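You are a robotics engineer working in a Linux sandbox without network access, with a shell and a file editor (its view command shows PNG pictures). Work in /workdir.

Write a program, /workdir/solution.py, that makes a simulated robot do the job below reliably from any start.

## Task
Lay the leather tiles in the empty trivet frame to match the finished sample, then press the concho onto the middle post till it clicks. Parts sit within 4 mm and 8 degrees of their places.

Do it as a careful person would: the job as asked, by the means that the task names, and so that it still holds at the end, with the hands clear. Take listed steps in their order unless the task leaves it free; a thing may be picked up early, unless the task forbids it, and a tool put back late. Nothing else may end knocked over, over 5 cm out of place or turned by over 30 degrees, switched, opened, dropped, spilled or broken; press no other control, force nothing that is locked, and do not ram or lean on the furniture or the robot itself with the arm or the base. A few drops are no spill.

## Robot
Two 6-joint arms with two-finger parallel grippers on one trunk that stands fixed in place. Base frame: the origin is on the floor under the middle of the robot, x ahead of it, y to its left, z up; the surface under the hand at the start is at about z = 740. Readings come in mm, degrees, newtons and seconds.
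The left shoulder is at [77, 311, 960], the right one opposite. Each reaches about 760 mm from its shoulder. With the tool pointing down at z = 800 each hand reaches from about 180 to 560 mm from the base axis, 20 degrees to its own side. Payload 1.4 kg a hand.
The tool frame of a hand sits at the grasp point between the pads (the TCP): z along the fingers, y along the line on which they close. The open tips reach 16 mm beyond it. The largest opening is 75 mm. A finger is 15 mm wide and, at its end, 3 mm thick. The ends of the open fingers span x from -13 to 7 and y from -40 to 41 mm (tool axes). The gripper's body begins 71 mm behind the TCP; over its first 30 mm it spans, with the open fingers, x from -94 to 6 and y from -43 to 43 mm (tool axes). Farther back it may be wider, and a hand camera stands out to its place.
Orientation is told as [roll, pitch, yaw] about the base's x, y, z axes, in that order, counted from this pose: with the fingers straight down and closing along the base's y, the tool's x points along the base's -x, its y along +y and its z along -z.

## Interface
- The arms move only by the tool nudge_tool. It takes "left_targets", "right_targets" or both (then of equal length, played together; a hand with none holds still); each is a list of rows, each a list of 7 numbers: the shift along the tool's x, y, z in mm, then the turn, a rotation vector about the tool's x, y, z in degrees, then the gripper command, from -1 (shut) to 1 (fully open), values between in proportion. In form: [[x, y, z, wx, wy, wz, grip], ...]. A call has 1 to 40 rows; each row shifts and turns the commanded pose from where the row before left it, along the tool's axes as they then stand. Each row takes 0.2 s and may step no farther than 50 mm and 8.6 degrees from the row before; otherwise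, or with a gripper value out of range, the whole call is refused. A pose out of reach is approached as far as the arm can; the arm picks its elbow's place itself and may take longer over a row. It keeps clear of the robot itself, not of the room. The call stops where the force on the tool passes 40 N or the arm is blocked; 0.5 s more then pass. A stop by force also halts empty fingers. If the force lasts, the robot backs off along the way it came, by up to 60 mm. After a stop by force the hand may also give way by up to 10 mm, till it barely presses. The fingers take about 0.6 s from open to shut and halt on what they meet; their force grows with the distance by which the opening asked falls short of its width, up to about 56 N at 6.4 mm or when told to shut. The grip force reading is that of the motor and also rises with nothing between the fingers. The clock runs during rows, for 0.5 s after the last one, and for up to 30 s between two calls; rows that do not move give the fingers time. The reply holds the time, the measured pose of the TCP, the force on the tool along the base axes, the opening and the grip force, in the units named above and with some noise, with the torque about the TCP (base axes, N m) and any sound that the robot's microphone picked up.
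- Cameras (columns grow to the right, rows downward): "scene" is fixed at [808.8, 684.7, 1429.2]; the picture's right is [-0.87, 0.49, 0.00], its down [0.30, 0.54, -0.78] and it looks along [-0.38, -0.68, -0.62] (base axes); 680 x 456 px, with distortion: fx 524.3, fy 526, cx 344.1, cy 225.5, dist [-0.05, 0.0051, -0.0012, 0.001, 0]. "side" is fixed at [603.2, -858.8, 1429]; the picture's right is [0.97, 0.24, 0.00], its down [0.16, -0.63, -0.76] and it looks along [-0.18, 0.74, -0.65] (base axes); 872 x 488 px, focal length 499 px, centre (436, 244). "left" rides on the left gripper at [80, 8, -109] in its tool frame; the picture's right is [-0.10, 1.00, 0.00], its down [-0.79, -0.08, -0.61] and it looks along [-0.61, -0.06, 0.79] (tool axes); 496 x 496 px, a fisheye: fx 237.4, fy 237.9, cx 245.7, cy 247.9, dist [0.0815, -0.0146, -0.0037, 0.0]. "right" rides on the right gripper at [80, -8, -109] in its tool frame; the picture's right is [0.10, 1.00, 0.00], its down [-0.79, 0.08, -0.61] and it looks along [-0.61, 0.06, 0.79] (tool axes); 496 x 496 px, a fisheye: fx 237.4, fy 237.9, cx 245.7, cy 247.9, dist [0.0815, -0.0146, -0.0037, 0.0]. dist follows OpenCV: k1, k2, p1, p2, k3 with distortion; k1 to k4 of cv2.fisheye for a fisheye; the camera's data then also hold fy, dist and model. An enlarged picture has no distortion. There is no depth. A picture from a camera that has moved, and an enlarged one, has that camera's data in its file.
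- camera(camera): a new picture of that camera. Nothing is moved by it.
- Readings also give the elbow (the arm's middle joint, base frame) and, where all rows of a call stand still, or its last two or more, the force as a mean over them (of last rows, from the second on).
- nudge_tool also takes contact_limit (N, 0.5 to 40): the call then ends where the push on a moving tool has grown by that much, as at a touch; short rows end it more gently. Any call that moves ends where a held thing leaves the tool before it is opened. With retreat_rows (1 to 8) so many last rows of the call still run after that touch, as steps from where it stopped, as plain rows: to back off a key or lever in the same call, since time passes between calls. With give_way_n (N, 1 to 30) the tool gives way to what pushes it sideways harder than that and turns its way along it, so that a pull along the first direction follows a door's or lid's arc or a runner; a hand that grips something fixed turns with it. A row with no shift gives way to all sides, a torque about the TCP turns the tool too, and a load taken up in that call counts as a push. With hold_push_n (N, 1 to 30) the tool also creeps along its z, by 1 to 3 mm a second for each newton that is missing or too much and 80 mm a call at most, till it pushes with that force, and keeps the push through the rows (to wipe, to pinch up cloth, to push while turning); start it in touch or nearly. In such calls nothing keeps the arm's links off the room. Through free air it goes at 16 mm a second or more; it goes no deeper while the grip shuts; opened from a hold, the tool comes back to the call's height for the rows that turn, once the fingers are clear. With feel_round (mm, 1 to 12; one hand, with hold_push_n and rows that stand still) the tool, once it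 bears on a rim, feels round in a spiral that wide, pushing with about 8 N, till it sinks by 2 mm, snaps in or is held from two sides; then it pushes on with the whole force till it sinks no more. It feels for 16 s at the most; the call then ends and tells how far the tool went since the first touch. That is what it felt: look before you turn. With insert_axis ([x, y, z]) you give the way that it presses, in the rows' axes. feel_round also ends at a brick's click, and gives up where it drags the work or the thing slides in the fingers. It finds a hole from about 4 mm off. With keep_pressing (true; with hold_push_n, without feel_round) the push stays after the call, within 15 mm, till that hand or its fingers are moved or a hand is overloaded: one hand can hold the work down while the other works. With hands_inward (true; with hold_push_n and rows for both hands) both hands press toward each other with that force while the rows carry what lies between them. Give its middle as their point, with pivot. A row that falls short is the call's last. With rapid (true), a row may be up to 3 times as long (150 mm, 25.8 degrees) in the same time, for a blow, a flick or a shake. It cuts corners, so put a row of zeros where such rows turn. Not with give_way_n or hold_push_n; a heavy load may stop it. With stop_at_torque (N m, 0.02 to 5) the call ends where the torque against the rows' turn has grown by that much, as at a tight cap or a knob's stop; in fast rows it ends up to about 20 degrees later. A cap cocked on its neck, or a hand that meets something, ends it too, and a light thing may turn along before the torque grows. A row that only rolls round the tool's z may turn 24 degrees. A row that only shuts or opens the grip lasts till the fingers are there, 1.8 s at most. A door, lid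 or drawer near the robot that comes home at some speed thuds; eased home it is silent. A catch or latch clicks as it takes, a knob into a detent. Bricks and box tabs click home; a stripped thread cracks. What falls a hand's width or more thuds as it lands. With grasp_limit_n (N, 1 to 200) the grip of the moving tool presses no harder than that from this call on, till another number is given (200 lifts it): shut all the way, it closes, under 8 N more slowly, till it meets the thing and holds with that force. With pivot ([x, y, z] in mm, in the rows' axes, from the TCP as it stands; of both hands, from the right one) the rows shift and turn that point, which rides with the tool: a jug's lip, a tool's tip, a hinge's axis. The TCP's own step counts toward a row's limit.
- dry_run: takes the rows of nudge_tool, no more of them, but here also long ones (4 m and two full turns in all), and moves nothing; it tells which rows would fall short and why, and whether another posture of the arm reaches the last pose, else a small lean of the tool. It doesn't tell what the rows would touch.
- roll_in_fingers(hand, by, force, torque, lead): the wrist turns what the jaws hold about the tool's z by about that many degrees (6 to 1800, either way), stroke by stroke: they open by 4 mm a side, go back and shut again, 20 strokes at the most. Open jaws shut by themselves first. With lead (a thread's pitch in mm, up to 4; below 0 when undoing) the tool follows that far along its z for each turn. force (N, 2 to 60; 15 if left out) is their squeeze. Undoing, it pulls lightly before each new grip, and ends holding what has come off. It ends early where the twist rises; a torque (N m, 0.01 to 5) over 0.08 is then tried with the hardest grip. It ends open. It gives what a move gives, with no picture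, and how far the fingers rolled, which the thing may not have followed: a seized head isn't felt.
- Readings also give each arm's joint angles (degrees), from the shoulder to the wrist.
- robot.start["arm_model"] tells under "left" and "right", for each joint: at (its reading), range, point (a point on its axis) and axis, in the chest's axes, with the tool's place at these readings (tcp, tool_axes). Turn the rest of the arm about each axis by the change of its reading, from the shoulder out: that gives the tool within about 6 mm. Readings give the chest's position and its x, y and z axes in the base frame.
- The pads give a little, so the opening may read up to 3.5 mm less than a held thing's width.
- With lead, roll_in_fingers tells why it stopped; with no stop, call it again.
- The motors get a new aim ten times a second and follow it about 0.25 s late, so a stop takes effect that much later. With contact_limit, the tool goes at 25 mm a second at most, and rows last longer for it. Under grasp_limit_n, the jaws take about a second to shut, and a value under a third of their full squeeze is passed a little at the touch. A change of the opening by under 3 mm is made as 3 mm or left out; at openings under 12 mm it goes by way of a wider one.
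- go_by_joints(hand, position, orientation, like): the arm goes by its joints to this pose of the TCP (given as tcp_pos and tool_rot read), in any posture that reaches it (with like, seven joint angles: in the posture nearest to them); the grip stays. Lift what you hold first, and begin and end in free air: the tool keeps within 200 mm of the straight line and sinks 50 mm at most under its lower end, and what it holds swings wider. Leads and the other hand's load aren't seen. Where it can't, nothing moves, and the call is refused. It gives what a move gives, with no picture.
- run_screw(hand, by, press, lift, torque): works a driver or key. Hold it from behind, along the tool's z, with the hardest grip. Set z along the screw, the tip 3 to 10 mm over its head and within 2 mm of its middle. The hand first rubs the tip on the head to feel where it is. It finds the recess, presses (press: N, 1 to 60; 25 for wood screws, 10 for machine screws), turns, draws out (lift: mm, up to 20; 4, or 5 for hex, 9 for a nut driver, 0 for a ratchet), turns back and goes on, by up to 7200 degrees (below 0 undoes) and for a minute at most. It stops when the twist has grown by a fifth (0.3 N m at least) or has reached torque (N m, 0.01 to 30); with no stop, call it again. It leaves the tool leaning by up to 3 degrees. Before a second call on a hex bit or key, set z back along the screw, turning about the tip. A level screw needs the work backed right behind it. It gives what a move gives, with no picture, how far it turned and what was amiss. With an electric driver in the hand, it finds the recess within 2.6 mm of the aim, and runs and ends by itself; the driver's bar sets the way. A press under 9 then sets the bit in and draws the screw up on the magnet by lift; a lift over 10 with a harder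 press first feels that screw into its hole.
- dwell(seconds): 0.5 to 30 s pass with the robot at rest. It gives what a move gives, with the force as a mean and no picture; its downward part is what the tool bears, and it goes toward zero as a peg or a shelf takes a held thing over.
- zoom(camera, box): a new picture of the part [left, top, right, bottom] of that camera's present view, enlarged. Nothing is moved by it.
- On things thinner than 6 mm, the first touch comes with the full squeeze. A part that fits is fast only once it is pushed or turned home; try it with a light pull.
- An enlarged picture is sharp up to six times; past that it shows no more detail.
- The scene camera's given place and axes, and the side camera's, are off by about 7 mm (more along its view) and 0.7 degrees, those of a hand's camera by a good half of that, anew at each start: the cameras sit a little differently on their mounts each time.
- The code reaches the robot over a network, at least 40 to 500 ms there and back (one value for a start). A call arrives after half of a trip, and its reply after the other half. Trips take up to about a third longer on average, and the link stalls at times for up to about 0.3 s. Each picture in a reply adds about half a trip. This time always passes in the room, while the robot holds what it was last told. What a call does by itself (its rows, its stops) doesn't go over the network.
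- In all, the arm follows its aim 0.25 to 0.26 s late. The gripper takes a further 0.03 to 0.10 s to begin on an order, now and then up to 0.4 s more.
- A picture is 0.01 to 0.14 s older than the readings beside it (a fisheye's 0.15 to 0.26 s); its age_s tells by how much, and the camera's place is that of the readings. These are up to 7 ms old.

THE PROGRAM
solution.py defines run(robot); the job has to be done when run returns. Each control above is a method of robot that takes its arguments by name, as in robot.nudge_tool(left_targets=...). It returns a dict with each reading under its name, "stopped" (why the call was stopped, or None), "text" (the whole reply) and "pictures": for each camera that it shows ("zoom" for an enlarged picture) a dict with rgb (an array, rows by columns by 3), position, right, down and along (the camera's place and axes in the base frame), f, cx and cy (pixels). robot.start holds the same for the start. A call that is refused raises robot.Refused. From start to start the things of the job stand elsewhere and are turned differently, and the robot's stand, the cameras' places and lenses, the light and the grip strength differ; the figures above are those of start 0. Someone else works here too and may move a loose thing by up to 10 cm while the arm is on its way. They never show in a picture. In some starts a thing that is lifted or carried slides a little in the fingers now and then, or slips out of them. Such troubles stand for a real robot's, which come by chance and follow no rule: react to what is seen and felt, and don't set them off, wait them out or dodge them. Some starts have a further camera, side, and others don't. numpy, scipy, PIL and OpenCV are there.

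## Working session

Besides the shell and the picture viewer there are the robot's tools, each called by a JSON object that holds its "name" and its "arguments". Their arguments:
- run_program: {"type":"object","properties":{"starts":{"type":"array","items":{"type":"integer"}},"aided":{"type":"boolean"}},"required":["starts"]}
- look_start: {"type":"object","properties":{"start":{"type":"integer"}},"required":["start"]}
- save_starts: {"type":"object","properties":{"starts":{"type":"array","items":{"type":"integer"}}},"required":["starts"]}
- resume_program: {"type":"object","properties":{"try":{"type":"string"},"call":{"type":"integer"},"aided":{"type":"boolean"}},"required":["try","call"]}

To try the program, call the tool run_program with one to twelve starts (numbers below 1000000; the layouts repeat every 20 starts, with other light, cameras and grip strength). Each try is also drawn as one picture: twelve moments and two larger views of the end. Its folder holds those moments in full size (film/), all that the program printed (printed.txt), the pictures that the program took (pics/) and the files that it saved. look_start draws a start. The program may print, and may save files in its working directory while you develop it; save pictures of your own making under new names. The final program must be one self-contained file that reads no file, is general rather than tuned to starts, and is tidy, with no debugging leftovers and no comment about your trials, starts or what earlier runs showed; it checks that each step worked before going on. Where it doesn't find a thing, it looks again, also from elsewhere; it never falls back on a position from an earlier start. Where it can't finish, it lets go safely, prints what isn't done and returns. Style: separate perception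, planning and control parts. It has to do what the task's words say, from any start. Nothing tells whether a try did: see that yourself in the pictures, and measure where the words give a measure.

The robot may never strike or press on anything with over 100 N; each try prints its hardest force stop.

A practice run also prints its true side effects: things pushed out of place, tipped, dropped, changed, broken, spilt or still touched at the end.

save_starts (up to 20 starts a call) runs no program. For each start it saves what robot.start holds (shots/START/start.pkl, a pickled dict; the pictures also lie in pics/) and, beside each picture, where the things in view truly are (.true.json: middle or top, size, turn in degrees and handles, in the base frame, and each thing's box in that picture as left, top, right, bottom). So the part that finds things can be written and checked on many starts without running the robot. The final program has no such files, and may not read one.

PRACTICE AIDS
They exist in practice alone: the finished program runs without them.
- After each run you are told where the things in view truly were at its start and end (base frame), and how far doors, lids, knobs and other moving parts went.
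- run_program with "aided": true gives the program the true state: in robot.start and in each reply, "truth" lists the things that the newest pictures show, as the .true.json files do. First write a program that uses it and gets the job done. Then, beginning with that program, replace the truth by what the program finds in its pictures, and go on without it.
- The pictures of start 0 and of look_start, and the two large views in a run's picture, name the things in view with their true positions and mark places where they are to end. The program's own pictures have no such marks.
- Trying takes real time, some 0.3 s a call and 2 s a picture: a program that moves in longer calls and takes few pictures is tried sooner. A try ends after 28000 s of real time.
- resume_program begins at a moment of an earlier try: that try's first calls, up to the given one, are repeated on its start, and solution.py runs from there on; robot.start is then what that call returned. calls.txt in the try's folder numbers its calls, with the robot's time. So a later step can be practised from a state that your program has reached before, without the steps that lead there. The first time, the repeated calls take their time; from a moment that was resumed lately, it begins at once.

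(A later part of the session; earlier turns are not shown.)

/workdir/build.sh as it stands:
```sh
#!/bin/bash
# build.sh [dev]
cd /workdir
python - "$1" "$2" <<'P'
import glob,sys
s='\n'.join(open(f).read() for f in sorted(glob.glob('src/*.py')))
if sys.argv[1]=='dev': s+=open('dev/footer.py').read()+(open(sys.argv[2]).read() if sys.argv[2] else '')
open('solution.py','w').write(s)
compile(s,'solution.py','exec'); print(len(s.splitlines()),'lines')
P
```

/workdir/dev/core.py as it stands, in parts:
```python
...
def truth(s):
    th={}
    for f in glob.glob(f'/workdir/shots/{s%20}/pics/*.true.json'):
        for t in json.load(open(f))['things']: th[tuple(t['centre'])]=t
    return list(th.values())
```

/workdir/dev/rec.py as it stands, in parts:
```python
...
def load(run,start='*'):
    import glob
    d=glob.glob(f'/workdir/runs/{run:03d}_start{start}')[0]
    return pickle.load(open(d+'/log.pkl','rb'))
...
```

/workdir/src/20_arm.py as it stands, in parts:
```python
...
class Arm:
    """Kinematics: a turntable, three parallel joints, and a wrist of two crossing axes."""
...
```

```bash
cd /workdir; cat dev/devhooks.py dev/sm.py dev/tr.py dev/ps.py dev/ed.py dev/rp.py dev/rec.py; ./build.sh dev; df -h . | tail -1; du -sh runs
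```

```text
import pickle, traceback, time, numpy as np, cv2, sys, builtins
from rec import Rec
def instrument(G, robot, out):
    """Logs what the program believes (dev only)."""
    Job=G['Job']; f=lambda a,n=1:' '.join(f'%.{n}f'%v for v in np.ravel(a))
    def log(*a): out.append('[%d] '%(len(robot.log)-1)+' '.join(map(str,a)))
    G['_log']=log
    def patch(cls,name,before=None,after=None):
        if not hasattr(cls,name): return
        o=getattr(cls,name)
        def g(self,*a,**k):
            if before: before(self,*a,**k)
            r=o(self,*a,**k)
            if after: after(self,r,*a,**k)
            return r
        setattr(cls,name,g)
    Scout=G['Scout']; B=G['between']; inv=G['inverse']
    pitch=lambda g:round(np.degrees(np.arcsin(-(g.pose[:3,0]@[0,0,1]))))
    def sl(s,m): return 'RELAY' if m.slot is None else 'C' if m.slot is s.bench.seat else s.bench.slots.index(m.slot)
    patch(Job,'take',lambda s,h,m,*a:log('TAKE',h.side,m.part.shape.name,m.part.colour,f(m.place[:3,3],0),'pitch',pitch(m.grip),'slot',sl(s,m),'cost %.0f'%m.cost),
          lambda s,r,h,m,*a:log('  held w',h.width,'of',m.grip.width,'F',h.reply[h.side+'_finger_force']))
    patch(Scout,'see_again',None,lambda s,r,h,t,p:log('  tile',f(r[:3,3]),'tilt %.1f q %.2f'%(G['tilt_of'](r),t.quality),'d',f(B(p,r)),'tips',f((inv(r)@h.tool@G['shift'](z=16))[:3,3])))
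    def b(s,h,*a): s._h=h.held.pose
    patch(Scout,'see_held',b,lambda s,r,h,*a:np.abs(B(s._h,h.held.pose)).max()>0.4 and log('  hold change' if np.abs(B(s._h,h.held.pose)[:3]).max()<2.2 and np.abs(B(s._h,h.held.pose)[3:]).max()<4 else 'NOTE slid',f(B(s._h,h.held.pose))))
    def b2(s,h,*a): s._f=s.bench.frame.pose
    patch(Scout,'take_frame',b2,lambda s,r,h,p,fit:log('  frame',f(fit.pose[:3,3]),'d',f(B(s._f,fit.pose)),fit.sides,fit.stitches))
    def b3(s,h,goal,*a,**k): G['_g']=goal
    def a3(s,r,h,goal,*a,**k): G['_g']=None
    patch(Job,'steer',b3,a3)
    patch(Scout,'see_over_frame',None,lambda s,r,h:G.get('_g') is not None and log(' steer z %.1f miss'%G['_g'][2,3],f(B(G['_g'],r)),'lag',f(h.lag[:3]),'aim-read',f((h.aim-h.read)[:3,3]),'F',f(h.reply[h.side+'_contact_force'],0)))
    patch(Job,'lay',None,lambda s,r,h,slot:log('LAID',f(B(slot.pose,s.bench.laid[slot].pose_near(slot.pose))[[0,1,5]])))
    patch(Scout,'survey',None,lambda s,r,*a,**k:log('SURVEY' if s.surveys<2 else 'NOTE survey',len(s.bench.loose),f(s.pair.arms[0].errors),'|',f(s.pair.arms[1].errors)))
    patch(Scout,'find_sample',None,lambda s,r:log('SAMPLE',f(s.bench.sample[:3,3]),[x.colour for x in s.bench.slots[:8]],'loose',len(s.bench.loose)))
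    patch(Scout,'see_concho',None,lambda s,r,h,g,*a:log('  concho',f(r.pose[:3,3])+' tilt %.1f q %.2f d '%(G['tilt_of'](r.pose),r.quality)+f(B(g,r.pose))))
    patch(Scout,'find_concho',None,lambda s,r:r and log('  found concho',f(s.bench.concho.pose[:3,3])))
    patch(Scout,'see_released',None,lambda s,r,h,p:log('PRESS result' if r.shape is G['CONCHO'] else '  released',f(B(p.pose,r.pose)),'q %.2f'%r.quality))
    patch(G['Hand'],'push',None,lambda s,r,d:log('PRESS' if 'heard' in s.reply else '  push',d,s.reply[s.side+'_contact_force'],s.reply.get('heard','')))
    def ins(s,r):
        e=np.array([B(k.pose,t.pose_near(k.pose))[[0,1,5]] for k,t in s.bench.laid.items()]+[[0,0,0]])
        log('NOTE inspect laid',len(s.bench.laid),'worst %.1f mm %.1f deg'%(np.hypot(*e[:,:2].T).max(),np.abs(e[:,2]).max()),'loose',len(s.bench.loose),'strays',[(t.shape.name,f((inv(s.bench.frame.pose)@t.pose)[:3,3]),round(G['tilt_of'](t.pose))) for t in s.bench.loose if s.bench.is_on_frame(t.pose,30)])
    patch(Scout,'inspect_frame',None,ins)
    if isinstance(robot,Rec):
        for name in ('lay_next_tile','try_concho'):
            patch(Job,name,lambda s,*a,name=name,**k:save_ckpt(G,robot,(s,name,a),'ckpt_%d.pkl'%(len(robot.log)-1+G.get('_base',0))))
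    si=G['Setback'].__init__
    def init(self,*a):
        si(self,*a); log('SETBACK',*a)
        if sum('SETBACK' in o for o in out)>G.get('_MAX',99): raise Done('too many setbacks')
    G['Setback'].__init__=init
    ji=Job.__init__
    def jinit(self,*a): ji(self,*a); G['_job']=self
    Job.__init__=jinit
def _names(G): return {k:v for k,v in G.items() if (isinstance(v,type) and v.__module__==G['__name__']) or isinstance(v,G['Shape'])}
def save_ckpt(G,robot,obj,fn):
    ids={id(v):k for k,v in _names(G).items()}; ids[id(robot)]='robot'; ids[id(robot.Refused)]='Refused'
    class P(pickle.Pickler):
        def persistent_id(s,o): return ids.get(id(o))
    P(open(fn,'wb')).dump(obj)
def load_ckpt(G,robot,fn):
    class U(pickle.Unpickler):
        def persistent_load(s,k): return robot if k=='robot' else robot.Refused if k=='Refused' else G[k]
    return U(open(fn,'rb')).load()
def wrap(G):
    inner=G['run']
    def run(robot):
        robot=Rec(robot); out=[]
        instrument(G,robot,out); t0=time.time()
        try:
            if G.get('_RESUME'):
                d,n=G['_RESUME']; G['_base']=n; job,name,args=load_ckpt(G,robot,f'/workdir/runs/{d}/ckpt_{n}.pkl'); G['_job']=job
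                G['_resume'](job,name,args)
            else: inner(robot)
        except BaseException: print(traceback.format_exc()[-1500:])
        finally:
            robot.done(); open('trace.txt','w').write('\n'.join(out)+'\n'); print('calls',len(robot.log),'real %.0f s'%(time.time()-t0))
    return run
class Done(BaseException): pass
class Replay:
    """Feeds a logged run back to the program."""
    class Refused(Exception): pass
    def __init__(s,L,until=None):
        s.L=L; s.log=[L[0]]; s.start=s._full(L[0]['r']); s.until=until or len(L)-1
    def _full(s,r):
        r=dict(r)
        if r.get('pictures'): r['pictures']={k:{**p,'rgb':cv2.imdecode(p['rgb'],1)} for k,p in r['pictures'].items()}
        return r
    def __getattr__(s,name):
        def call(**kw):
            if len(s.log)>s.until: raise Done('end')
            l=s.L[len(s.log)]
            if l['name']!=name: raise Done(f'diverged at {len(s.log)}: {name} for {l["name"]}')
            s.log.append(l); return s._full(l['r'])
        return call
def replay(G,L,until=None,show=True):
    robot=Replay(L,until); out=[]; instrument(G,robot,out); G['_robot']=robot
    try: G['run'](robot)
    except Done as e: out.append(str(e))
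    finally:
        if show: print('\n'.join(out))
    return G['_job']
"""short summary of traces: sm.py RUN"""
import sys,glob,re
for d in sorted(glob.glob(f'/workdir/runs/{int(sys.argv[1]):03d}_start*')):
    try: T=open(d+'/trace.txt').read().splitlines()
    except Exception: print(d,'no trace'); continue
    out=[];cur=''
    for l in T:
        m=re.match(r'\[(\d+)\] +(.*)',l)
        if not m: continue
        i,t=m.groups(); w=t.split()
        if w[0]=='TAKE': cur=f"{w[1][0].upper()}{w[w.index('slot')+1]}/{w[w.index('pitch')+1]}"; i0=int(i)
        elif w[0]=='LAID': out.append(f"{cur}({(int(i)-i0)//2};{(float(w[1])**2+float(w[2])**2)**.5:.1f})")
        elif w[0]=='SETBACK': out.append(f"\n   !![{i}] {cur} {t[8:110]}\n  ")
        elif w[0] in('CONCHO','PRESS','FINAL','NOTE'): out.append(f"\n   [{i}] {t[:150]}")
    print(d.split('/')[-1],' '.join(out))
"""tr.py RUN START FROM TO: replays and prints the trace"""
import sys; sys.path.insert(0,'/workdir/dev')
from rp import *
import io,contextlib,re
run,s,a,b=int(sys.argv[1]),sys.argv[2],int(sys.argv[3]),int(sys.argv[4])
o=io.StringIO()
with contextlib.redirect_stdout(o): replay(run,s,b,True)
for l in o.getvalue().splitlines():
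    m=re.match(r'\[(\d+)\]',l)
    if m and int(m[1])>=a: print(l[:150])
"""ps.py RUN START:IDX ... montage of the last picture up to each index"""
import sys; sys.path.insert(0,'/workdir/dev')
from rp import *
run=int(sys.argv[1]); ims=[];lab=[];C={}
for a in sys.argv[2:]:
    s,idx=a.split(':'); L=C.get(s) or load(run,s); C[s]=L
    for i in map(int,idx.split(',')):
        i=max(j for j in range(i+1) if L[j]['name'] in('zoom','camera')); ims.append(pic(L[i])['rgb']); lab.append(f'{s}:{i}')
montage(ims,min(len(ims),3 if len(ims)<7 else 4),w=496 if len(ims)<7 else 400,labels=lab)
def sub(p,a,b,n=1):
    p='/workdir/'+{'g':'src/10_geometry.py','a':'src/20_arm.py','p':'src/30_perception.py','l':'src/40_planning.py','c':'src/50_control.py'}.get(p,p)
    s=open(p).read(); assert s.count(a)>=1,(p,a); open(p,'w').write(s.replace(a,b) if n==0 else s.replace(a,b,n))
def span(p,a,b,new):
    p='/workdir/'+{'g':'src/10_geometry.py','a':'src/20_arm.py','p':'src/30_perception.py','l':'src/40_planning.py','c':'src/50_control.py'}.get(p,p)
    s=open(p).read(); i=s.index(a); j=s.index(b,i+1); open(p,'w').write(s[:i]+new+s[j:])
import sys; sys.path.insert(0,'/workdir/dev')
from core import *
import core, devhooks
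from rec import load, pic
def replay(run,start,until=None,show=False):
    return devhooks.replay(core.__dict__,load(run,start),until,show)
def P(L,i,job):
    """picture i of a log with the job's calibration"""
    d=pic(L[i]); h=[h for h in job.pair.hands if h.side==L[i]['kw']['camera']][0]; a=h.arm
    q=a.ideal.solve(read_camera(d)@inverse(a.given_mount)); return Picture(d,a.camera(q),q)
def draw_frame(p,F,im=None,laid=()):
    im=p.rgb.copy() if im is None else im
    for r,z,c in ((RIM_OUTER,RIM_TOP,(0,255,0)),(RIM_INNER,RIM_TOP,(0,255,255))):
        c4=square(r); pts=np.vstack([np.linspace(a,b,20) for a,b in zip(c4,np.roll(c4,-1,0))])
        Q=p.pixels(carry(inverse(p.pose)@F,at_height(pts,z)))
        for q in Q:
            if abs(q).max()<2000: cv2.circle(im,tuple(np.rint(q*16).astype(int)),12,c,-1,cv2.LINE_AA,4)
    return im
import pickle, numpy as np, cv2, time
class Rec:
    """Logs every call of the robot (dev only)."""
    def __init__(s,robot,pics=True):
        s._r=robot; s.start=robot.start; s.Refused=robot.Refused; s.log=[dict(name='start',kw={},r=s._slim(robot.start),tag='')]; s.tag=''; s.extra={}; s.truth=robot.start.get('truth')
    def _slim(s,r):
        r=dict(r)
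        if r.get('pictures'):
            r['pictures']={k:{**p,'rgb':cv2.imencode('.png',np.asarray(p['rgb']),[cv2.IMWRITE_PNG_COMPRESSION,1])[1]} for k,p in r['pictures'].items()}
        return r
    def __getattr__(s,name):
        f=getattr(s._r,name)
        def call(**kw):
            r=f(**kw); s.log.append(dict(name=name,kw=kw,r=s._slim(r),tag=s.tag,**s.extra))
            if r.get('truth'): s.truth=r['truth']
            return r
        return call
    def note(s,**kw): s.log[-1].update(kw)
    def done(s): pickle.dump(s.log,open('log.pkl','wb'))
def load(run,start='*'):
    import glob
    d=glob.glob(f'/workdir/runs/{run:03d}_start{start}')[0]
    return pickle.load(open(d+'/log.pkl','rb'))
def pic(l,name=None):
    P=l['r']['pictures']; p=dict(P[name] if name else list(P.values())[0]); p['rgb']=cv2.imdecode(p['rgb'],1); return p
1885 lines
/dev/vda        252G  3.8G   78G   5% /
2.3G	runs
```

{"name": "run_program", "arguments": {"starts": [0,3], "aided": true}}

```text
start 0: the program ran to its end; ended at 1024 s after 713 calls; force stops 0; side effects: none; picture: runs/017_start0/film.png
truly, at the start (base frame, mm): leather diamond tile middle [299.0, 48.0, 754.0], turned -132.0 degrees; leather diamond tile middle [350.0, -290.0, 754.0], turned -82.0 degrees; leather diamond tile middle [429.0, -285.0, 754.0], turned -84.0 degrees; leather diamond tile middle [534.0, 151.0, 754.0], turned -3.0 degrees; leather diamond tile middle [309.0, 293.0, 754.0], turned -63.0 degrees; leather diamond tile middle [572.0, -478.0, 754.0], turned 152.0 degrees; leather diamond tile middle [613.0, 82.0, 754.0], turned 78.0 degrees; leather diamond tile middle [321.0, -504.0, 754.0], turned -59.0 degrees; leather triangle tile middle [345.0, 195.0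, 754.0], turned 6.0 degrees; leather triangle tile middle [481.0, 58.0, 754.0], turned 14.0 degrees; leather triangle tile middle [282.0, -196.0, 754.0], turned 170.0 degrees; leather triangle tile middle [512.0, -360.0, 754.0], turned -19.0 degrees; leather square tile middle [575.0, 250.0, 754.0], turned -27.0 degrees; leather square tile middle [429.0, 237.0, 754.0], turned 80.0 degrees; leather square tile middle [265.0, -290.0, 754.0], turned -45.0 degrees; leather square tile middle [350.0, -405.0, 754.0], turned -44.0 degrees
truly, at the end (base frame, mm): leather diamond tile middle [385.0, -121.0, 762.0], turned -157.0 degrees; leather diamond tile middle [410.0, -143.0, 762.0], turned 69.0 degrees; leather diamond tile middle [463.0, -89.0, 762.0], turned -158.0 degrees; leather diamond tile middle [387.0, -89.0, 762.0], turned -22.0 degrees; leather diamond tile middle [409.0, -66.0, 762.0], turned -67.0 degrees; leather diamond tile middle [441.0, -67.0, 762.0], turned -113.0 degrees; leather diamond tile middle [441.0, -143.0, 762.0], turned -67.0 degrees; leather diamond tile middle [463.0, -121.0, 762.0], turned -22.0 degrees; leather triangle tile middle [426.0, -43.0, 762.0], turned 90.0 degrees; leather triangle tile middle [486.0, -105.0, 762.0], turned 0.0 degrees; leather triangle tile middle [363.0, -105.0, 762.0], turned -180.0 degrees; leather triangle tile middle [425.0, -166.0, 762.0], turned -90.0 degrees; leather square tile middle [479.0, -50.0, 762.0], turned 135.0 degrees; leather square tile middle [371.0, -51.0, 762.0], turned 45.0 degrees; leather square tile middle [479.0, -158.0, 762.0], turned -45.0 degrees; leather square tile middle [372.0, -159.0, 762.0], turned 135.0 degrees
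the diamond is not seen in the fingers; trying again
the diamond is not seen in the fingers; trying again
the square is not seen in the fingers; trying again
Done.
calls 714 real 514 s

start 3: the program ran to its end; ended at 883 s after 667 calls; force stops 0; side effects: none; picture: runs/017_start3/film.png
truly, at the start (base frame, mm): leather diamond tile middle [391.0, 373.0, 754.0], turned 147.0 degrees; leather diamond tile middle [300.0, -237.0, 754.0], turned 46.0 degrees; leather diamond tile middle [299.0, -152.0, 754.0], turned 175.0 degrees; leather diamond tile middle [487.0, 160.0, 754.0], turned 45.0 degrees; leather diamond tile middle [238.0, 307.0, 754.0], turned 105.0 degrees; leather diamond tile middle [441.0, -237.0, 754.0], turned 86.0 degrees; leather diamond tile middle [376.0, 141.0, 754.0], turned -52.0 degrees; leather diamond tile middle [215.0, -305.0, 754.0], turned -84.0 degrees; leather triangle tile middle [371.0, 283.0, 754.0], turned -99.0 degrees; leather triangle tile middle [469.0, 252.0, 754.0], turned 82.0 degrees; leather triangle tile middle [363.0, -389.0, 754.0], turned -164.0 degrees; leather triangle tile middle [450.0, -359.0, 754.0], turned -29.0 degrees; leather square tile middle [536.0, 362.0, 754.0], turned 14.0 degrees; leather square tile middle [275.0, 152.0, 754.0], turned 47.0 degrees; leather square tile middle [445.0, -147.0, 754.0], turned -179.0 degrees; leather square tile middle [290.0, -355.0, 754.0], turned -77.0 degrees
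truly, at the end (base frame, mm): leather diamond tile middle [414.0, 12.0, 762.0], turned -158.0 degrees; leather diamond tile middle [337.0, 11.0, 762.0], turned -22.0 degrees; leather diamond tile middle [391.0, -44.0, 762.0], turned 113.0 degrees; leather diamond tile middle [390.0, 34.0, 762.0], turned -113.0 degrees; leather diamond tile middle [359.0, 34.0, 762.0], turned -67.0 degrees; leather diamond tile middle [412.0, -21.0, 762.0], turned 157.0 degrees; leather diamond tile middle [338.0, -21.0, 762.0], turned 22.0 degrees; leather diamond tile middle [359.0, -43.0, 762.0], turned 68.0 degrees; leather triangle tile middle [313.0, -4.0, 762.0], turned -180.0 degrees; leather triangle tile middle [375.0, 56.0, 762.0], turned 90.0 degrees; leather triangle tile middle [375.0, -67.0, 762.0], turned -91.0 degrees; leather triangle tile middle [436.0, -6.0, 762.0], turned -1.0 degrees; leather square tile middle [428.0, 49.0, 762.0], turned -136.0 degrees; leather square tile middle [321.0, 50.0, 762.0], turned 135.0 degrees; leather square tile middle [429.0, -58.0, 762.0], turned -45.0 degrees; leather square tile middle [320.0, -59.0, 762.0], turned -45.0 degrees
the tile does not sink into the frame; trying again
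the diamond has moved; trying again
the tile does not sink into the frame; trying again
Done.
calls 668 real 479 s
```

```bash
cd /workdir; python dev/sm.py 17
```

```text
017_start0 R0/0(13;1.6) R1/20(14;0.3) 
   !![153] L2/38 the diamond is not seen in the fingers
   
   [167] NOTE inspect laid 2 worst 1.6 mm 1.2 deg loose 14 strays [] L2/10(14;1.6) L3/10(18;0.4) R4/0(19;0.5) R5/0(13;0.4) 
   !![311] L6/30 the diamond is not seen in the fingers
   
   [325] NOTE inspect laid 6 worst 2.2 mm 2.9 deg loose 10 strays [] R6/0(14;1.3) R7/0(16;1.5) 
   [395] NOTE slid 1.0 0.0 2.4 -0.2 0.0 -0.4 
   !![405] L8/20 the square is not seen in the fingers
   
   [419] NOTE inspect laid 8 worst 2.3 mm 2.9 deg loose 8 strays [] R8/10(15;0.2) L9/0(15;0.6) R10/0(10;0.6) R11/0(14;0.6) R12/-15(15;0.9) L13/10(16;1.2) R14/0(12;0.6) R15/0(20;0.3) 
   [661] NOTE inspect laid 16 worst 1.7 mm 1.3 deg loose 0 strays [] 
   [704] PRESS 2.5 [-0.2, -1.7, 17.5] snap 
   [709] PRESS result -0.2 0.1 0.3 0.1 0.1 0.1 q 0.90 
   [712] NOTE inspect laid 16 worst 1.7 mm 1.2 deg loose 0 strays []
017_start3 L0/0(10;0.8) 
   !![143] L1/0 the tile does not sink into the frame
   
   [155] NOTE inspect laid 1 worst 0.9 mm 0.0 deg loose 15 strays [] L1/0(11;1.2) L2/0(20;0.5) R3/0(12;0.4) 
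   !![245] L4/0 the diamond has moved
   
   [248] NOTE inspect laid 4 worst 2.7 mm 0.4 deg loose 11 strays [] L4/10(12;2.3) R5/-22(12;1.4) 
   !![332] R6/0 the tile does not sink into the frame
   
   [344] NOTE inspect laid 6 worst 2.9 mm 0.5 deg loose 10 strays [] R6/0(13;0.5) R7/0(20;0.6) L8/0(14;0.9) L9/0(11;0.2) R10/0(10;0.2) R11/0(10;0.4) R12/0(20;0.9) L13/0(13;0.5) L14/0(13;1.1) R15/0(12;0.8) 
   [623] NOTE inspect laid 16 worst 1.4 mm 1.2 deg loose 0 strays [] 
   [658] PRESS 2.5 [2.0, -5.2, 14.8] snap 
   [663] PRESS result -0.1 0.0 0.2 0.0 -0.2 -0.1 q 0.98 
   [666] NOTE inspect laid 16 worst 1.4 mm 1.1 deg loose 0 strays []
```

View /workdir/runs/017_start0/film.png

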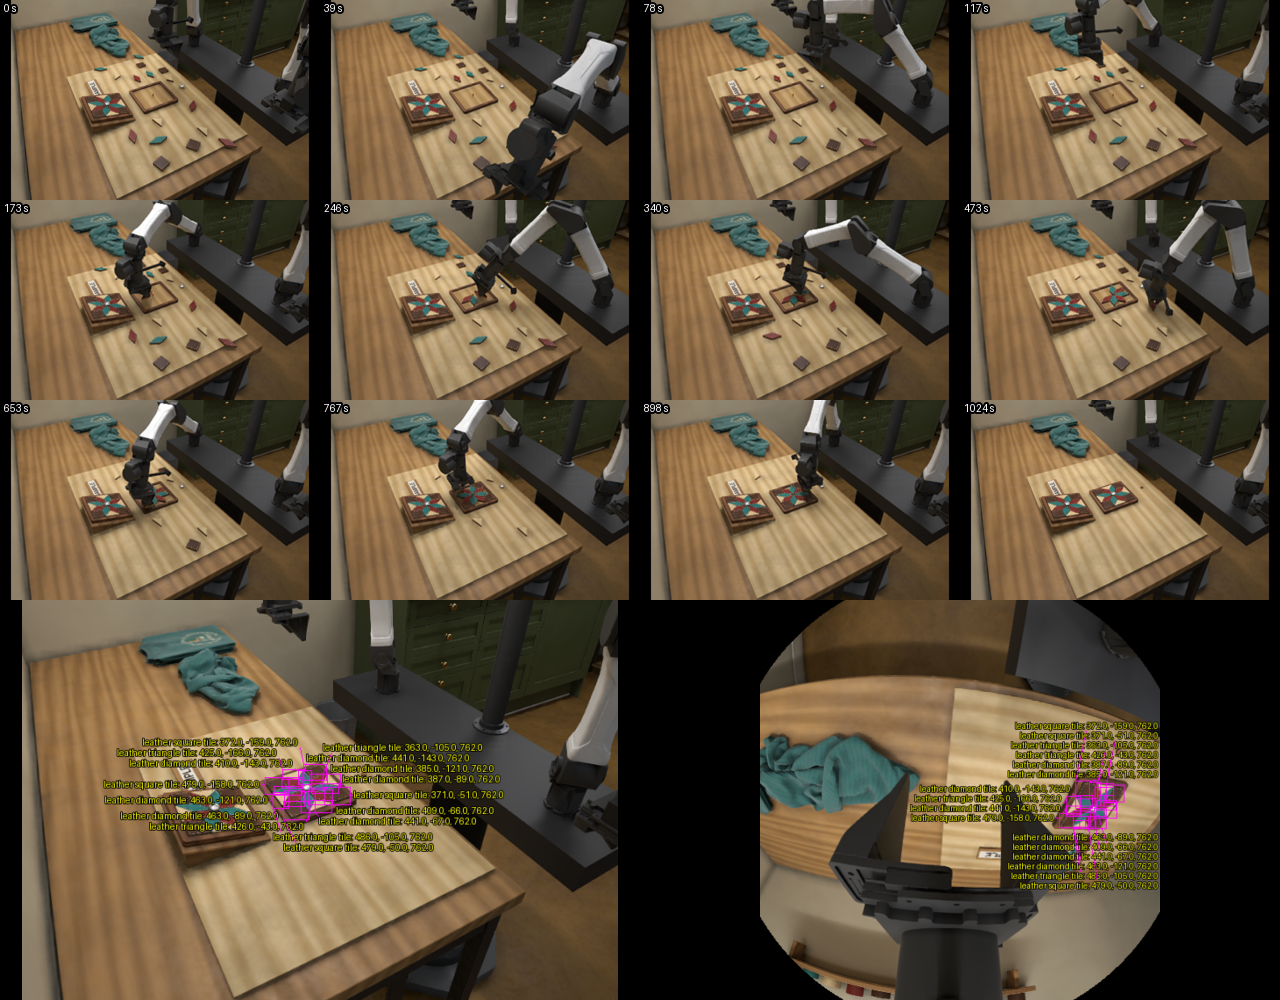

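```bash
cd /workdir; grep -E "^\[(14[0-9]|15[0-9]|30[0-9]|31[0-5]|39[0-9]|40[0-9])\]" runs/017_start0/trace.txt | cut -c1-160; python dev/ps.py 17 0:153,311,405
```

```text
[140]   frame 417.2 -111.3 767.3 d -0.2 0.1 -0.3 0.0 -0.0 0.0 [113  84  90   0] 24
[140]  steer z 6.5 miss -0.4 -0.2 0.0 0.1 -0.0 -0.2 lag 0.4 1.9 1.2 aim-read 0.5 2.4 1.4 F 1 0 1
[143]   frame 416.4 -109.4 768.0 d -0.7 1.9 0.7 -0.0 -0.0 0.2 [ 93 118  60   0] 24
[143]   released -0.2 -0.2 -0.2 0.2 -0.2 -0.3 q 0.93
[143] LAID -0.2 -0.2 -0.3
[143] TAKE left diamond red 609 76 761 pitch 38 slot 2 cost 28
[146]   tile 609.9 73.8 760.6 tilt 1.0 q 0.96 d 2.2 1.6 -0.8 -0.1 -1.0 0.2 tips 0.3 -0.7 26.7
[148]   tile 610.2 74.3 761.3 tilt 1.0 q 0.96 d -0.6 0.1 0.7 -0.1 0.1 0.0 tips -0.3 0.2 6.4
[150]   tile 609.6 74.1 760.7 tilt 1.0 q 0.96 d 0.3 -0.5 -0.5 -0.0 0.0 -0.1 tips -0.7 -0.5 -3.2
[151]   held w 29.9 of 30.6 F 16.1
[153] SETBACK the diamond is not seen in the fingers
[300]   tile 612.1 75.0 759.9 tilt 0.3 q 0.96 d 0.3 3.5 0.9 0.0 -0.3 0.3 tips 1.6 -5.9 23.3
[302]   tile 612.1 75.0 761.1 tilt 0.5 q 0.96 d 0.0 -0.0 1.2 0.0 -0.1 -0.1 tips -1.8 1.0 5.6
[304]   tile 612.0 74.3 760.7 tilt 0.5 q 0.96 d 0.3 -0.7 -0.4 0.0 -0.0 -0.1 tips 0.2 1.7 -1.7
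[306]   tile 610.9 72.7 760.4 tilt 0.3 q 0.96 d -0.2 -2.0 -0.3 -0.0 0.1 -0.1 tips 0.8 1.9 -1.3
[308]   tile 611.1 72.3 760.2 tilt 0.5 q 0.96 d 0.4 -0.3 -0.2 0.1 -0.1 -0.1 tips -0.0 1.1 -1.0
[309]   held w 29.9 of 30.6 F 16.4
[311] SETBACK the diamond is not seen in the fingers
[314]   hold change 0.2 0.1 2.2 0.1 0.1 0.0
[390]   tile 572.2 246.2 759.0 tilt 0.3 q 1.00 d -0.2 0.3 -0.3 0.0 -0.1 0.1 tips 0.8 -0.4 8.0
[392]   tile 572.1 246.2 759.0 tilt 0.2 q 1.00 d -0.1 -0.0 -0.0 -0.0 0.1 -0.1 tips 1.1 0.1 -2.7
[393]   held w 43.2 of 43.8 F 15.8
[395] NOTE slid 1.0 0.0 2.4 -0.2 0.0 -0.4
[395]   frame 420.5 -110.3 768.1 d 1.9 2.1 -0.4 0.2 -0.3 0.1 [70 89  0 39] 219
[397]   frame 420.9 -109.7 768.2 d 0.5 0.6 0.1 -0.0 0.0 0.1 [63 88  0 27] 214
[397]  steer z 14.0 miss -0.6 1.2 -1.3 -0.3 0.6 -0.0 lag 0.1 -1.3 -1.7 aim-read 0.1 -2.1 -1.2 F -0 -0 -0
[399]   frame 419.7 -110.8 768.1 d -1.3 -1.1 -0.1 0.0 0.0 -0.2 [67 89  0 25] 202
[399]  steer z 14.0 miss 1.9 1.4 0.5 0.0 0.0 0.5 lag -0.4 -1.4 -1.9 aim-read -0.8 -1.4 -2.0 F -1 0 -0
[401]   frame 419.0 -111.1 768.1 d -0.6 -0.3 -0.0 -0.0 0.0 -0.1 [70 90  0 26] 201
[401]  steer z 14.0 miss 2.1 1.3 0.1 -0.1 -0.0 0.1 lag -1.4 -1.9 -1.9 aim-read -2.0 -2.3 -1.9 F 0 0 -0
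[403]   frame 418.7 -112.0 768.2 d -0.3 -0.9 0.1 -0.1 -0.1 -0.0 [66 91  0 26] 205
[403]  steer z 14.0 miss 0.3 1.1 -2.0 0.1 0.1 0.0 lag -1.3 -2.0 -0.9 aim-read -1.2 -2.1 -0.2 F 0 -1 -1
[405] SETBACK the square is not seen in the fingers
```

View /workdir/tmp/a.png

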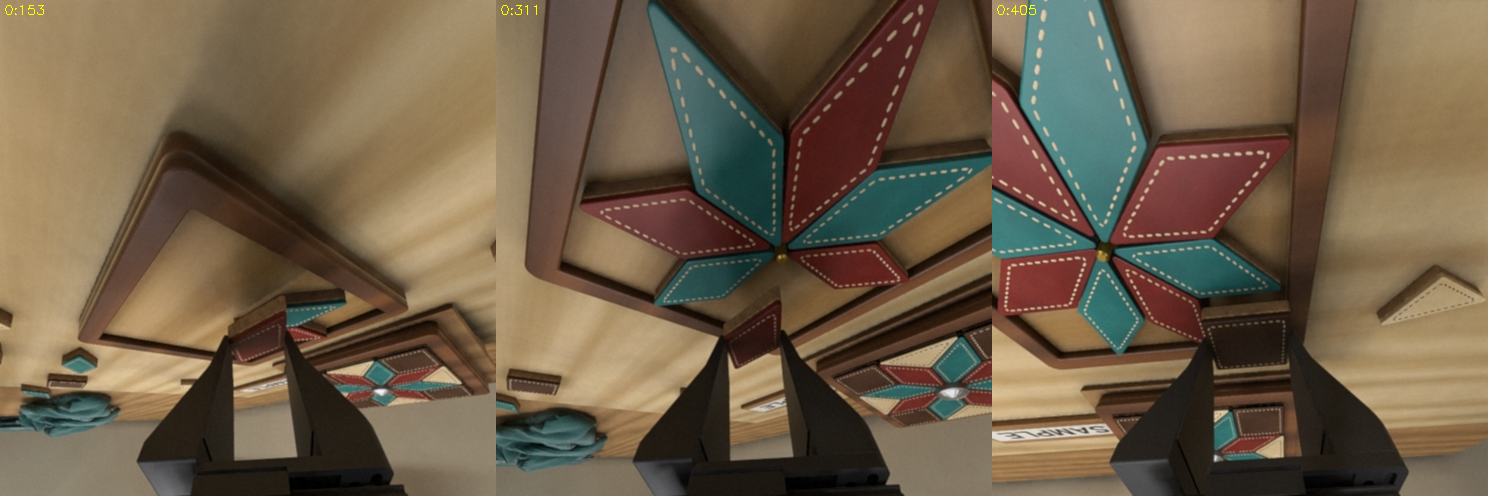

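```bash
cd /workdir; grep -E "^\[(12[0-9]|13[0-9]|14[0-4]|24[0-9]|31[0-9]|32[0-9]|33[0-3])\]" runs/017_start3/trace.txt | grep -v " frame " | cut -c1-160; python dev/ps.py 17 3:143,245,332
```

```text
[121]  steer z 14.0 miss 0.6 -1.1 0.1 -0.0 0.1 -0.2 lag -1.1 -0.0 -0.9 aim-read -0.5 0.1 -1.1 F 0 1 -1
[123]  steer z 8.5 miss 1.1 0.3 -0.1 -0.1 0.2 -0.1 lag -1.3 0.2 -0.8 aim-read -1.5 0.6 -0.7 F -0 0 -0
[125]  steer z 8.5 miss 0.6 1.1 -0.4 0.1 0.2 -0.1 lag -1.9 0.6 -0.4 aim-read -2.3 0.9 -0.0 F -1 2 -0
[127]  steer z 8.5 miss 0.5 -0.6 -1.3 -0.2 -0.1 -0.1 lag -1.7 0.7 -0.1 aim-read -1.5 0.7 0.1 F 1 -0 -0
[129]  steer z 8.5 miss -0.1 -0.8 -1.0 -0.5 -0.2 -0.1 lag -1.3 0.3 0.7 aim-read -1.0 0.1 1.2 F 1 -1 -0
[131]  steer z 5.8 miss -0.6 -1.6 0.3 0.2 -0.1 0.2 lag -1.3 0.3 0.7 aim-read -0.4 -0.6 0.0 F 1 -1 0
[133]  steer z 8.5 miss -0.0 0.1 0.5 0.3 -0.2 0.2 lag -1.6 -0.2 0.4 aim-read -1.9 -0.5 0.1 F -2 1 0
[135]  steer z 5.8 miss -0.5 0.8 2.4 -0.0 0.0 0.3 lag -1.6 -0.2 0.4 aim-read -1.8 0.5 -1.3 F -0 1 -0
[137]  steer z 8.5 miss -0.6 0.7 -0.5 0.1 -0.1 -0.0 lag -2.0 -0.0 0.4 aim-read -2.2 0.0 0.4 F -0 1 -0
[139]  steer z 8.5 miss -0.8 0.2 -0.6 -0.1 -0.0 0.0 lag -1.9 -0.1 0.6 aim-read -1.8 -0.1 0.8 F 0 -0 -0
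[141]  steer z 8.5 miss -0.2 -0.3 0.0 -0.1 0.0 -0.0 lag -1.8 -0.1 0.6 aim-read -1.8 -0.2 0.5 F 0 -1 -0
[143]  steer z 5.8 miss -0.1 0.2 2.6 -0.0 0.2 0.0 lag -1.8 -0.1 0.6 aim-read -2.0 -0.2 -0.9 F -1 0 0
[143] SETBACK the tile does not sink into the frame
[242]   released 0.4 -0.0 -0.2 0.1 -0.2 -0.1 q 0.93
[242] LAID -0.4 0.0 -0.1
[242] TAKE left diamond red 366 137 761 pitch 0 slot 4 cost 7
[245] SETBACK the diamond has moved
[248] NOTE inspect laid 4 worst 2.7 mm 0.4 deg loose 11 strays []
[310]  steer z 14.0 miss 0.5 0.9 -0.1 0.2 0.0 0.3 lag 1.2 -0.8 -1.9 aim-read 1.0 -0.2 -1.8 F -0 -1 1
[312]  steer z 8.5 miss -0.8 -1.3 0.1 0.2 0.1 -0.0 lag 0.5 -0.7 -1.9 aim-read -0.5 -0.5 -1.9 F 0 -1 1
[314]  steer z 8.5 miss -2.4 -1.2 -1.8 0.3 0.0 -0.1 lag 0.1 -0.7 -1.0 aim-read -0.2 -0.7 -0.4 F 1 0 0
[316]  steer z 8.5 miss -0.0 -0.5 -0.2 0.0 0.0 0.1 lag -0.3 -0.8 -0.9 aim-read -0.6 -0.8 -0.8 F 1 0 1
[318]  steer z 5.8 miss 0.9 -0.7 1.5 -0.2 0.1 0.1 lag -0.3 -0.8 -0.9 aim-read -0.4 -1.9 -2.0 F 0 0 0
[320]  steer z 8.5 miss 1.0 -0.5 -1.2 -0.2 -0.1 0.1 lag -0.4 -1.4 -0.4 aim-read -0.4 -1.9 -0.1 F 0 0 -1
[322]  steer z 8.5 miss 0.9 -0.4 -0.4 -0.1 0.0 0.0 lag -0.3 -1.9 -0.2 aim-read -0.2 -2.3 -0.1 F -1 -0 -1
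[324]  steer z 8.5 miss 0.8 0.1 0.0 -0.1 -0.1 0.1 lag -0.1 -2.2 -0.3 aim-read -0.0 -2.4 -0.4 F 1 1 -1
[326]  steer z 8.5 miss 0.6 0.5 0.2 -0.0 0.0 0.0 lag 0.0 -2.1 -0.4 aim-read 0.1 -2.1 -0.4 F 1 -0 0
[328]  steer z 5.8 miss 0.8 0.0 1.7 -0.2 -0.1 0.1 lag 0.0 -2.1 -0.4 aim-read -0.1 -2.2 -1.8 F -1 -0 0
[330]  steer z 8.5 miss 0.2 0.6 -0.5 -0.1 -0.0 0.0 lag 0.2 -1.9 -0.3 aim-read 0.3 -1.8 -0.3 F -1 -0 -1
[332]  steer z 5.8 miss -0.3 -0.1 2.3 -0.2 0.0 -0.0 lag 0.2 -1.9 -0.3 aim-read 0.3 -1.5 -2.0 F 0 0 1
[332] SETBACK the tile does not sink into the frame
```

View /workdir/tmp/a.png

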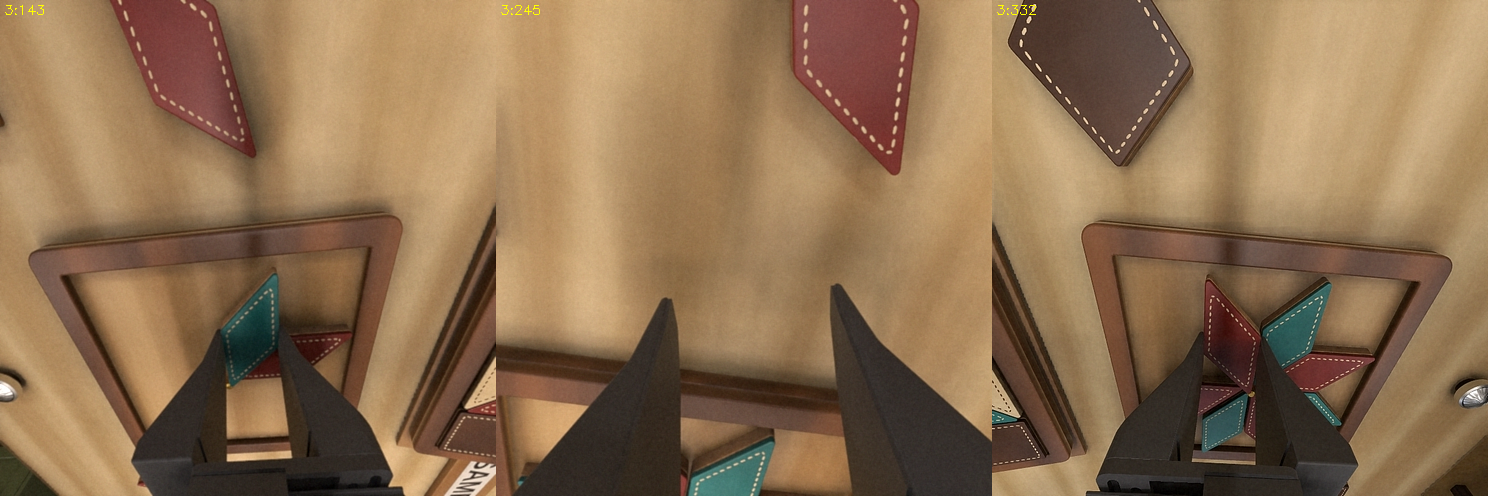

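{"name": "save_starts", "arguments": {"starts": [23,43,1003,20,540,39]}}

```text
shots/23: start.pkl, pics/000_scene.true.json, pics/000_right.true.json, pics/000_left.true.json, pics/000_side.true.json
shots/43: start.pkl, pics/000_scene.true.json, pics/000_right.true.json, pics/000_left.true.json, pics/000_side.true.json
shots/1003: start.pkl, pics/000_scene.true.json, pics/000_right.true.json, pics/000_left.true.json, pics/000_side.true.json
shots/20: start.pkl, pics/000_scene.true.json, pics/000_right.true.json, pics/000_left.true.json, pics/000_side.true.json
shots/540: start.pkl, pics/000_scene.true.json, pics/000_right.true.json, pics/000_left.true.json, pics/000_side.true.json
shots/39: start.pkl, pics/000_scene.true.json, pics/000_right.true.json, pics/000_left.true.json, pics/000_side.true.json
```

```bash
cd /workdir; cat tmp/t14.py; ls shots | tr '\n' ' '
```

```text
import sys; sys.path.insert(0,'/workdir/dev')
from core import *
st=pickle.load(open('shots/0/start.pkl','rb'))
arms=[TrueArm(st,h) for h in('left','right')]
def tiles_of(s):
    out=[];n={1:0,-1:0}
    for t in truth(s):
        sh=[x for x in SHAPES if x.name in t['name']][0]
        yaw=t['yaw']+{DIAMOND:0,SQUARE:45,TRIANGLE:180}[sh]
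        T=upright(*t['centre'][:2],760,yaw)@shift(-1.95 if sh is TRIANGLE else 0)
        out.append(Part(sh,T,''))
    D=sorted([t for t in out if t.shape is DIAMOND],key=lambda t:-t.pose[1,3])
    rng=np.random.default_rng(s)
    for side,(a,b) in ((D[:4],('red','teal')),(D[4:],('teal','red'))):
        k=rng.integers(4)
        for i,t in enumerate(side): t.colour=b if i==k else a
    return out
def frame_of(s,tiles):
    best=None
    for x in (375,425,475):
        for y in range(-105,96,10):
            pts=np.vstack([carry(t.pose,at_height(t.shape.border))[:,:2] for t in tiles])
            d=min((np.abs(pts-[x,y]).max(1)-90).min(),(np.abs(pts-[x+220,y]).max(1)-100).min(),np.hypot(*(pts-[x-160,y]).T).min()-13)
            if best is None or d>best[0]: best=(d,x,y)
    return best
if __name__=='__main__':
  for s,off in itertools.product(range(20),(-25,12)):
    b=Bench(); b.loose=tiles_of(s); d,x,y=frame_of(s,b.loose)
    x+=off
    for t in b.loose: t.pose=shift(off)@t.pose
    b.frame=Frame(upright(x,y,769)); b.sample=pose(turn([0,-14,0]),(x+220,y,790)); b.concho=Part(CONCHO,shift(x-165,y,762))
    for k,sl in enumerate(b.slots[:8]): sl.colour='red' if k%2==0 else 'teal'
    out=[];t0=time.time()
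    for it in range(25):
        if not b.open_slots(): break
        m=Planner(arms,b,collections.Counter()).tile_move()
        if m.cost==np.inf: out.append('STUCK '+str([(t.shape.name,t.pose[:2,3].round()) for t in b.loose])); break
        b.loose.remove(m.part); b.spots.append(m.part.pose)
        pit=round(tilt_of(m.grip.pose@pose(FINGERS_DOWN)))
        if m.slot: b.laid[m.slot]=m.slot
        else: b.loose.append(m.spot)
        if pit>12 and m.part.pose[0,3]<230 or not m.slot: out.append('%s%s%s:%d'%('LR'[arms.index(m.arm)],b.slots.index(m.slot) if m.slot else '*RELAY*','',pit))
    m=Planner(arms,b,collections.Counter()).concho_move(); out.append('C%.0f'%m.cost)
    print(s,off,len(truth(s)),(round(d),x,y),' '.join(out),round(time.time()-t0,1))
0 1 10 1003 11 12 13 14 15 16 17 18 19 2 20 23 3 39 4 43 5 540 6 7 8 9 
```

```bash
cd /workdir; cat > tmp/t15.py <<'E'
import sys; sys.path.insert(0,'/workdir/dev')
from core import *
for s in (3,23,43,1003,0,20,540,19,39):
    T=truth(s); st=pickle.load(open(f'shots/{s}/start.pkl','rb'))
    print(s,len(T),[np.round(t['centre']).tolist() for t in sorted(T,key=lambda t:t['centre'][0])[:2]],[np.round(t['centre']).tolist() for t in sorted(T,key=lambda t:t['centre'][0])[-1:]],st['chest position'],np.round(Arm(st,'left').base),np.round(Arm(st,'right').base))
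E
python tmp/t15.py; grep -h SURVEY runs/01[37]_start*/trace.txt | cut -c1-220
```

```text
3 16 [[215.0, -305.0, 754.0], [238.0, 307.0, 754.0]] [[536.0, 362.0, 754.0]] [0.0, 0.1, 960.2] [ 60. 300.] [  60. -300.]
23 16 [[215.0, -305.0, 754.0], [238.0, 307.0, 754.0]] [[536.0, 362.0, 754.0]] [-0.1, 0.0, 960.0] [ 60. 300.] [  60. -300.]
43 16 [[215.0, -305.0, 754.0], [238.0, 307.0, 754.0]] [[536.0, 362.0, 754.0]] [0.2, -0.1, 959.9] [ 60. 300.] [  60. -300.]
1003 16 [[215.0, -305.0, 754.0], [238.0, 307.0, 754.0]] [[536.0, 362.0, 754.0]] [-0.2, -0.1, 960.1] [ 60. 300.] [  60. -300.]
0 16 [[265.0, -290.0, 754.0], [282.0, -196.0, 754.0]] [[613.0, 82.0, 754.0]] [0.0, 0.1, 960.1] [ 60. 300.] [  60. -300.]
20 16 [[265.0, -290.0, 754.0], [282.0, -196.0, 754.0]] [[613.0, 82.0, 754.0]] [-0.1, -0.1, 960.0] [ 60. 300.] [  60. -300.]
540 16 [[265.0, -290.0, 754.0], [282.0, -196.0, 754.0]] [[613.0, 82.0, 754.0]] [-0.1, -0.1, 960.0] [ 60. 300.] [  60. -300.]
19 16 [[265.0, -355.0, 754.0], [265.0, 130.0, 754.0]] [[616.0, 241.0, 754.0]] [0.1, -0.2, 959.9] [ 60. 300.] [  60. -300.]
39 16 [[265.0, -355.0, 754.0], [265.0, 130.0, 754.0]] [[616.0, 241.0, 754.0]] [0.0, -0.0, 960.1] [ 60. 300.] [  60. -300.]
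[80] SURVEY 26 10.7 1.7 -0.4 0.3 -0.7 0.0 -0.1 0.8 -0.3 4.1 -2.0 1.8 -0.1 -0.6 0.1 | -10.7 -1.7 6.5 -0.1 -1.1 -0.0 -0.0 1.0 -0.0 -1.2 1.5 -1.1 -0.2 -0.8 -0.1
[80] SURVEY 23 6.8 2.1 3.1 0.1 -1.2 0.0 -0.1 1.2 0.0 4.4 -1.1 -0.9 0.0 -0.5 0.0 | -6.8 -2.1 3.8 0.0 -0.6 -0.0 -0.1 0.9 -0.2 1.7 -0.1 2.5 -0.1 -0.4 0.1
[80] SURVEY 28 -1.5 -0.1 4.7 0.0 -0.9 -0.1 0.1 1.1 -0.1 2.3 -0.6 1.1 -0.0 -0.4 0.0 | 1.5 0.1 4.3 0.1 -1.0 0.1 0.0 1.1 -0.0 4.1 1.9 1.1 -0.1 -0.3 0.1
[83] SURVEY 24 2.1 -0.6 4.8 0.1 -0.6 0.1 -0.1 0.8 -0.1 -0.7 -1.5 -1.7 0.2 -0.7 -0.0 | -2.1 0.6 6.4 0.1 -0.8 -0.1 -0.0 0.9 -0.0 -1.1 1.9 -0.4 -0.2 -0.5 -0.1
[80] SURVEY 27 10.1 1.4 2.5 0.1 -0.8 0.0 -0.1 1.0 -0.1 3.7 -2.0 1.9 -0.2 -0.4 0.1 | -10.1 -1.4 5.6 -0.1 -1.0 -0.0 -0.0 0.9 0.0 -0.9 1.4 -1.2 -0.2 -1.0 -0.0
[80] SURVEY 26 -0.9 1.0 6.0 -0.0 -1.0 -0.0 -0.0 1.3 -0.1 2.2 -0.6 1.1 -0.1 -0.5 0.0 | 0.9 -1.0 6.0 0.1 -1.1 0.0 -0.0 1.4 -0.0 3.9 2.0 1.1 -0.2 -0.1 0.0
```

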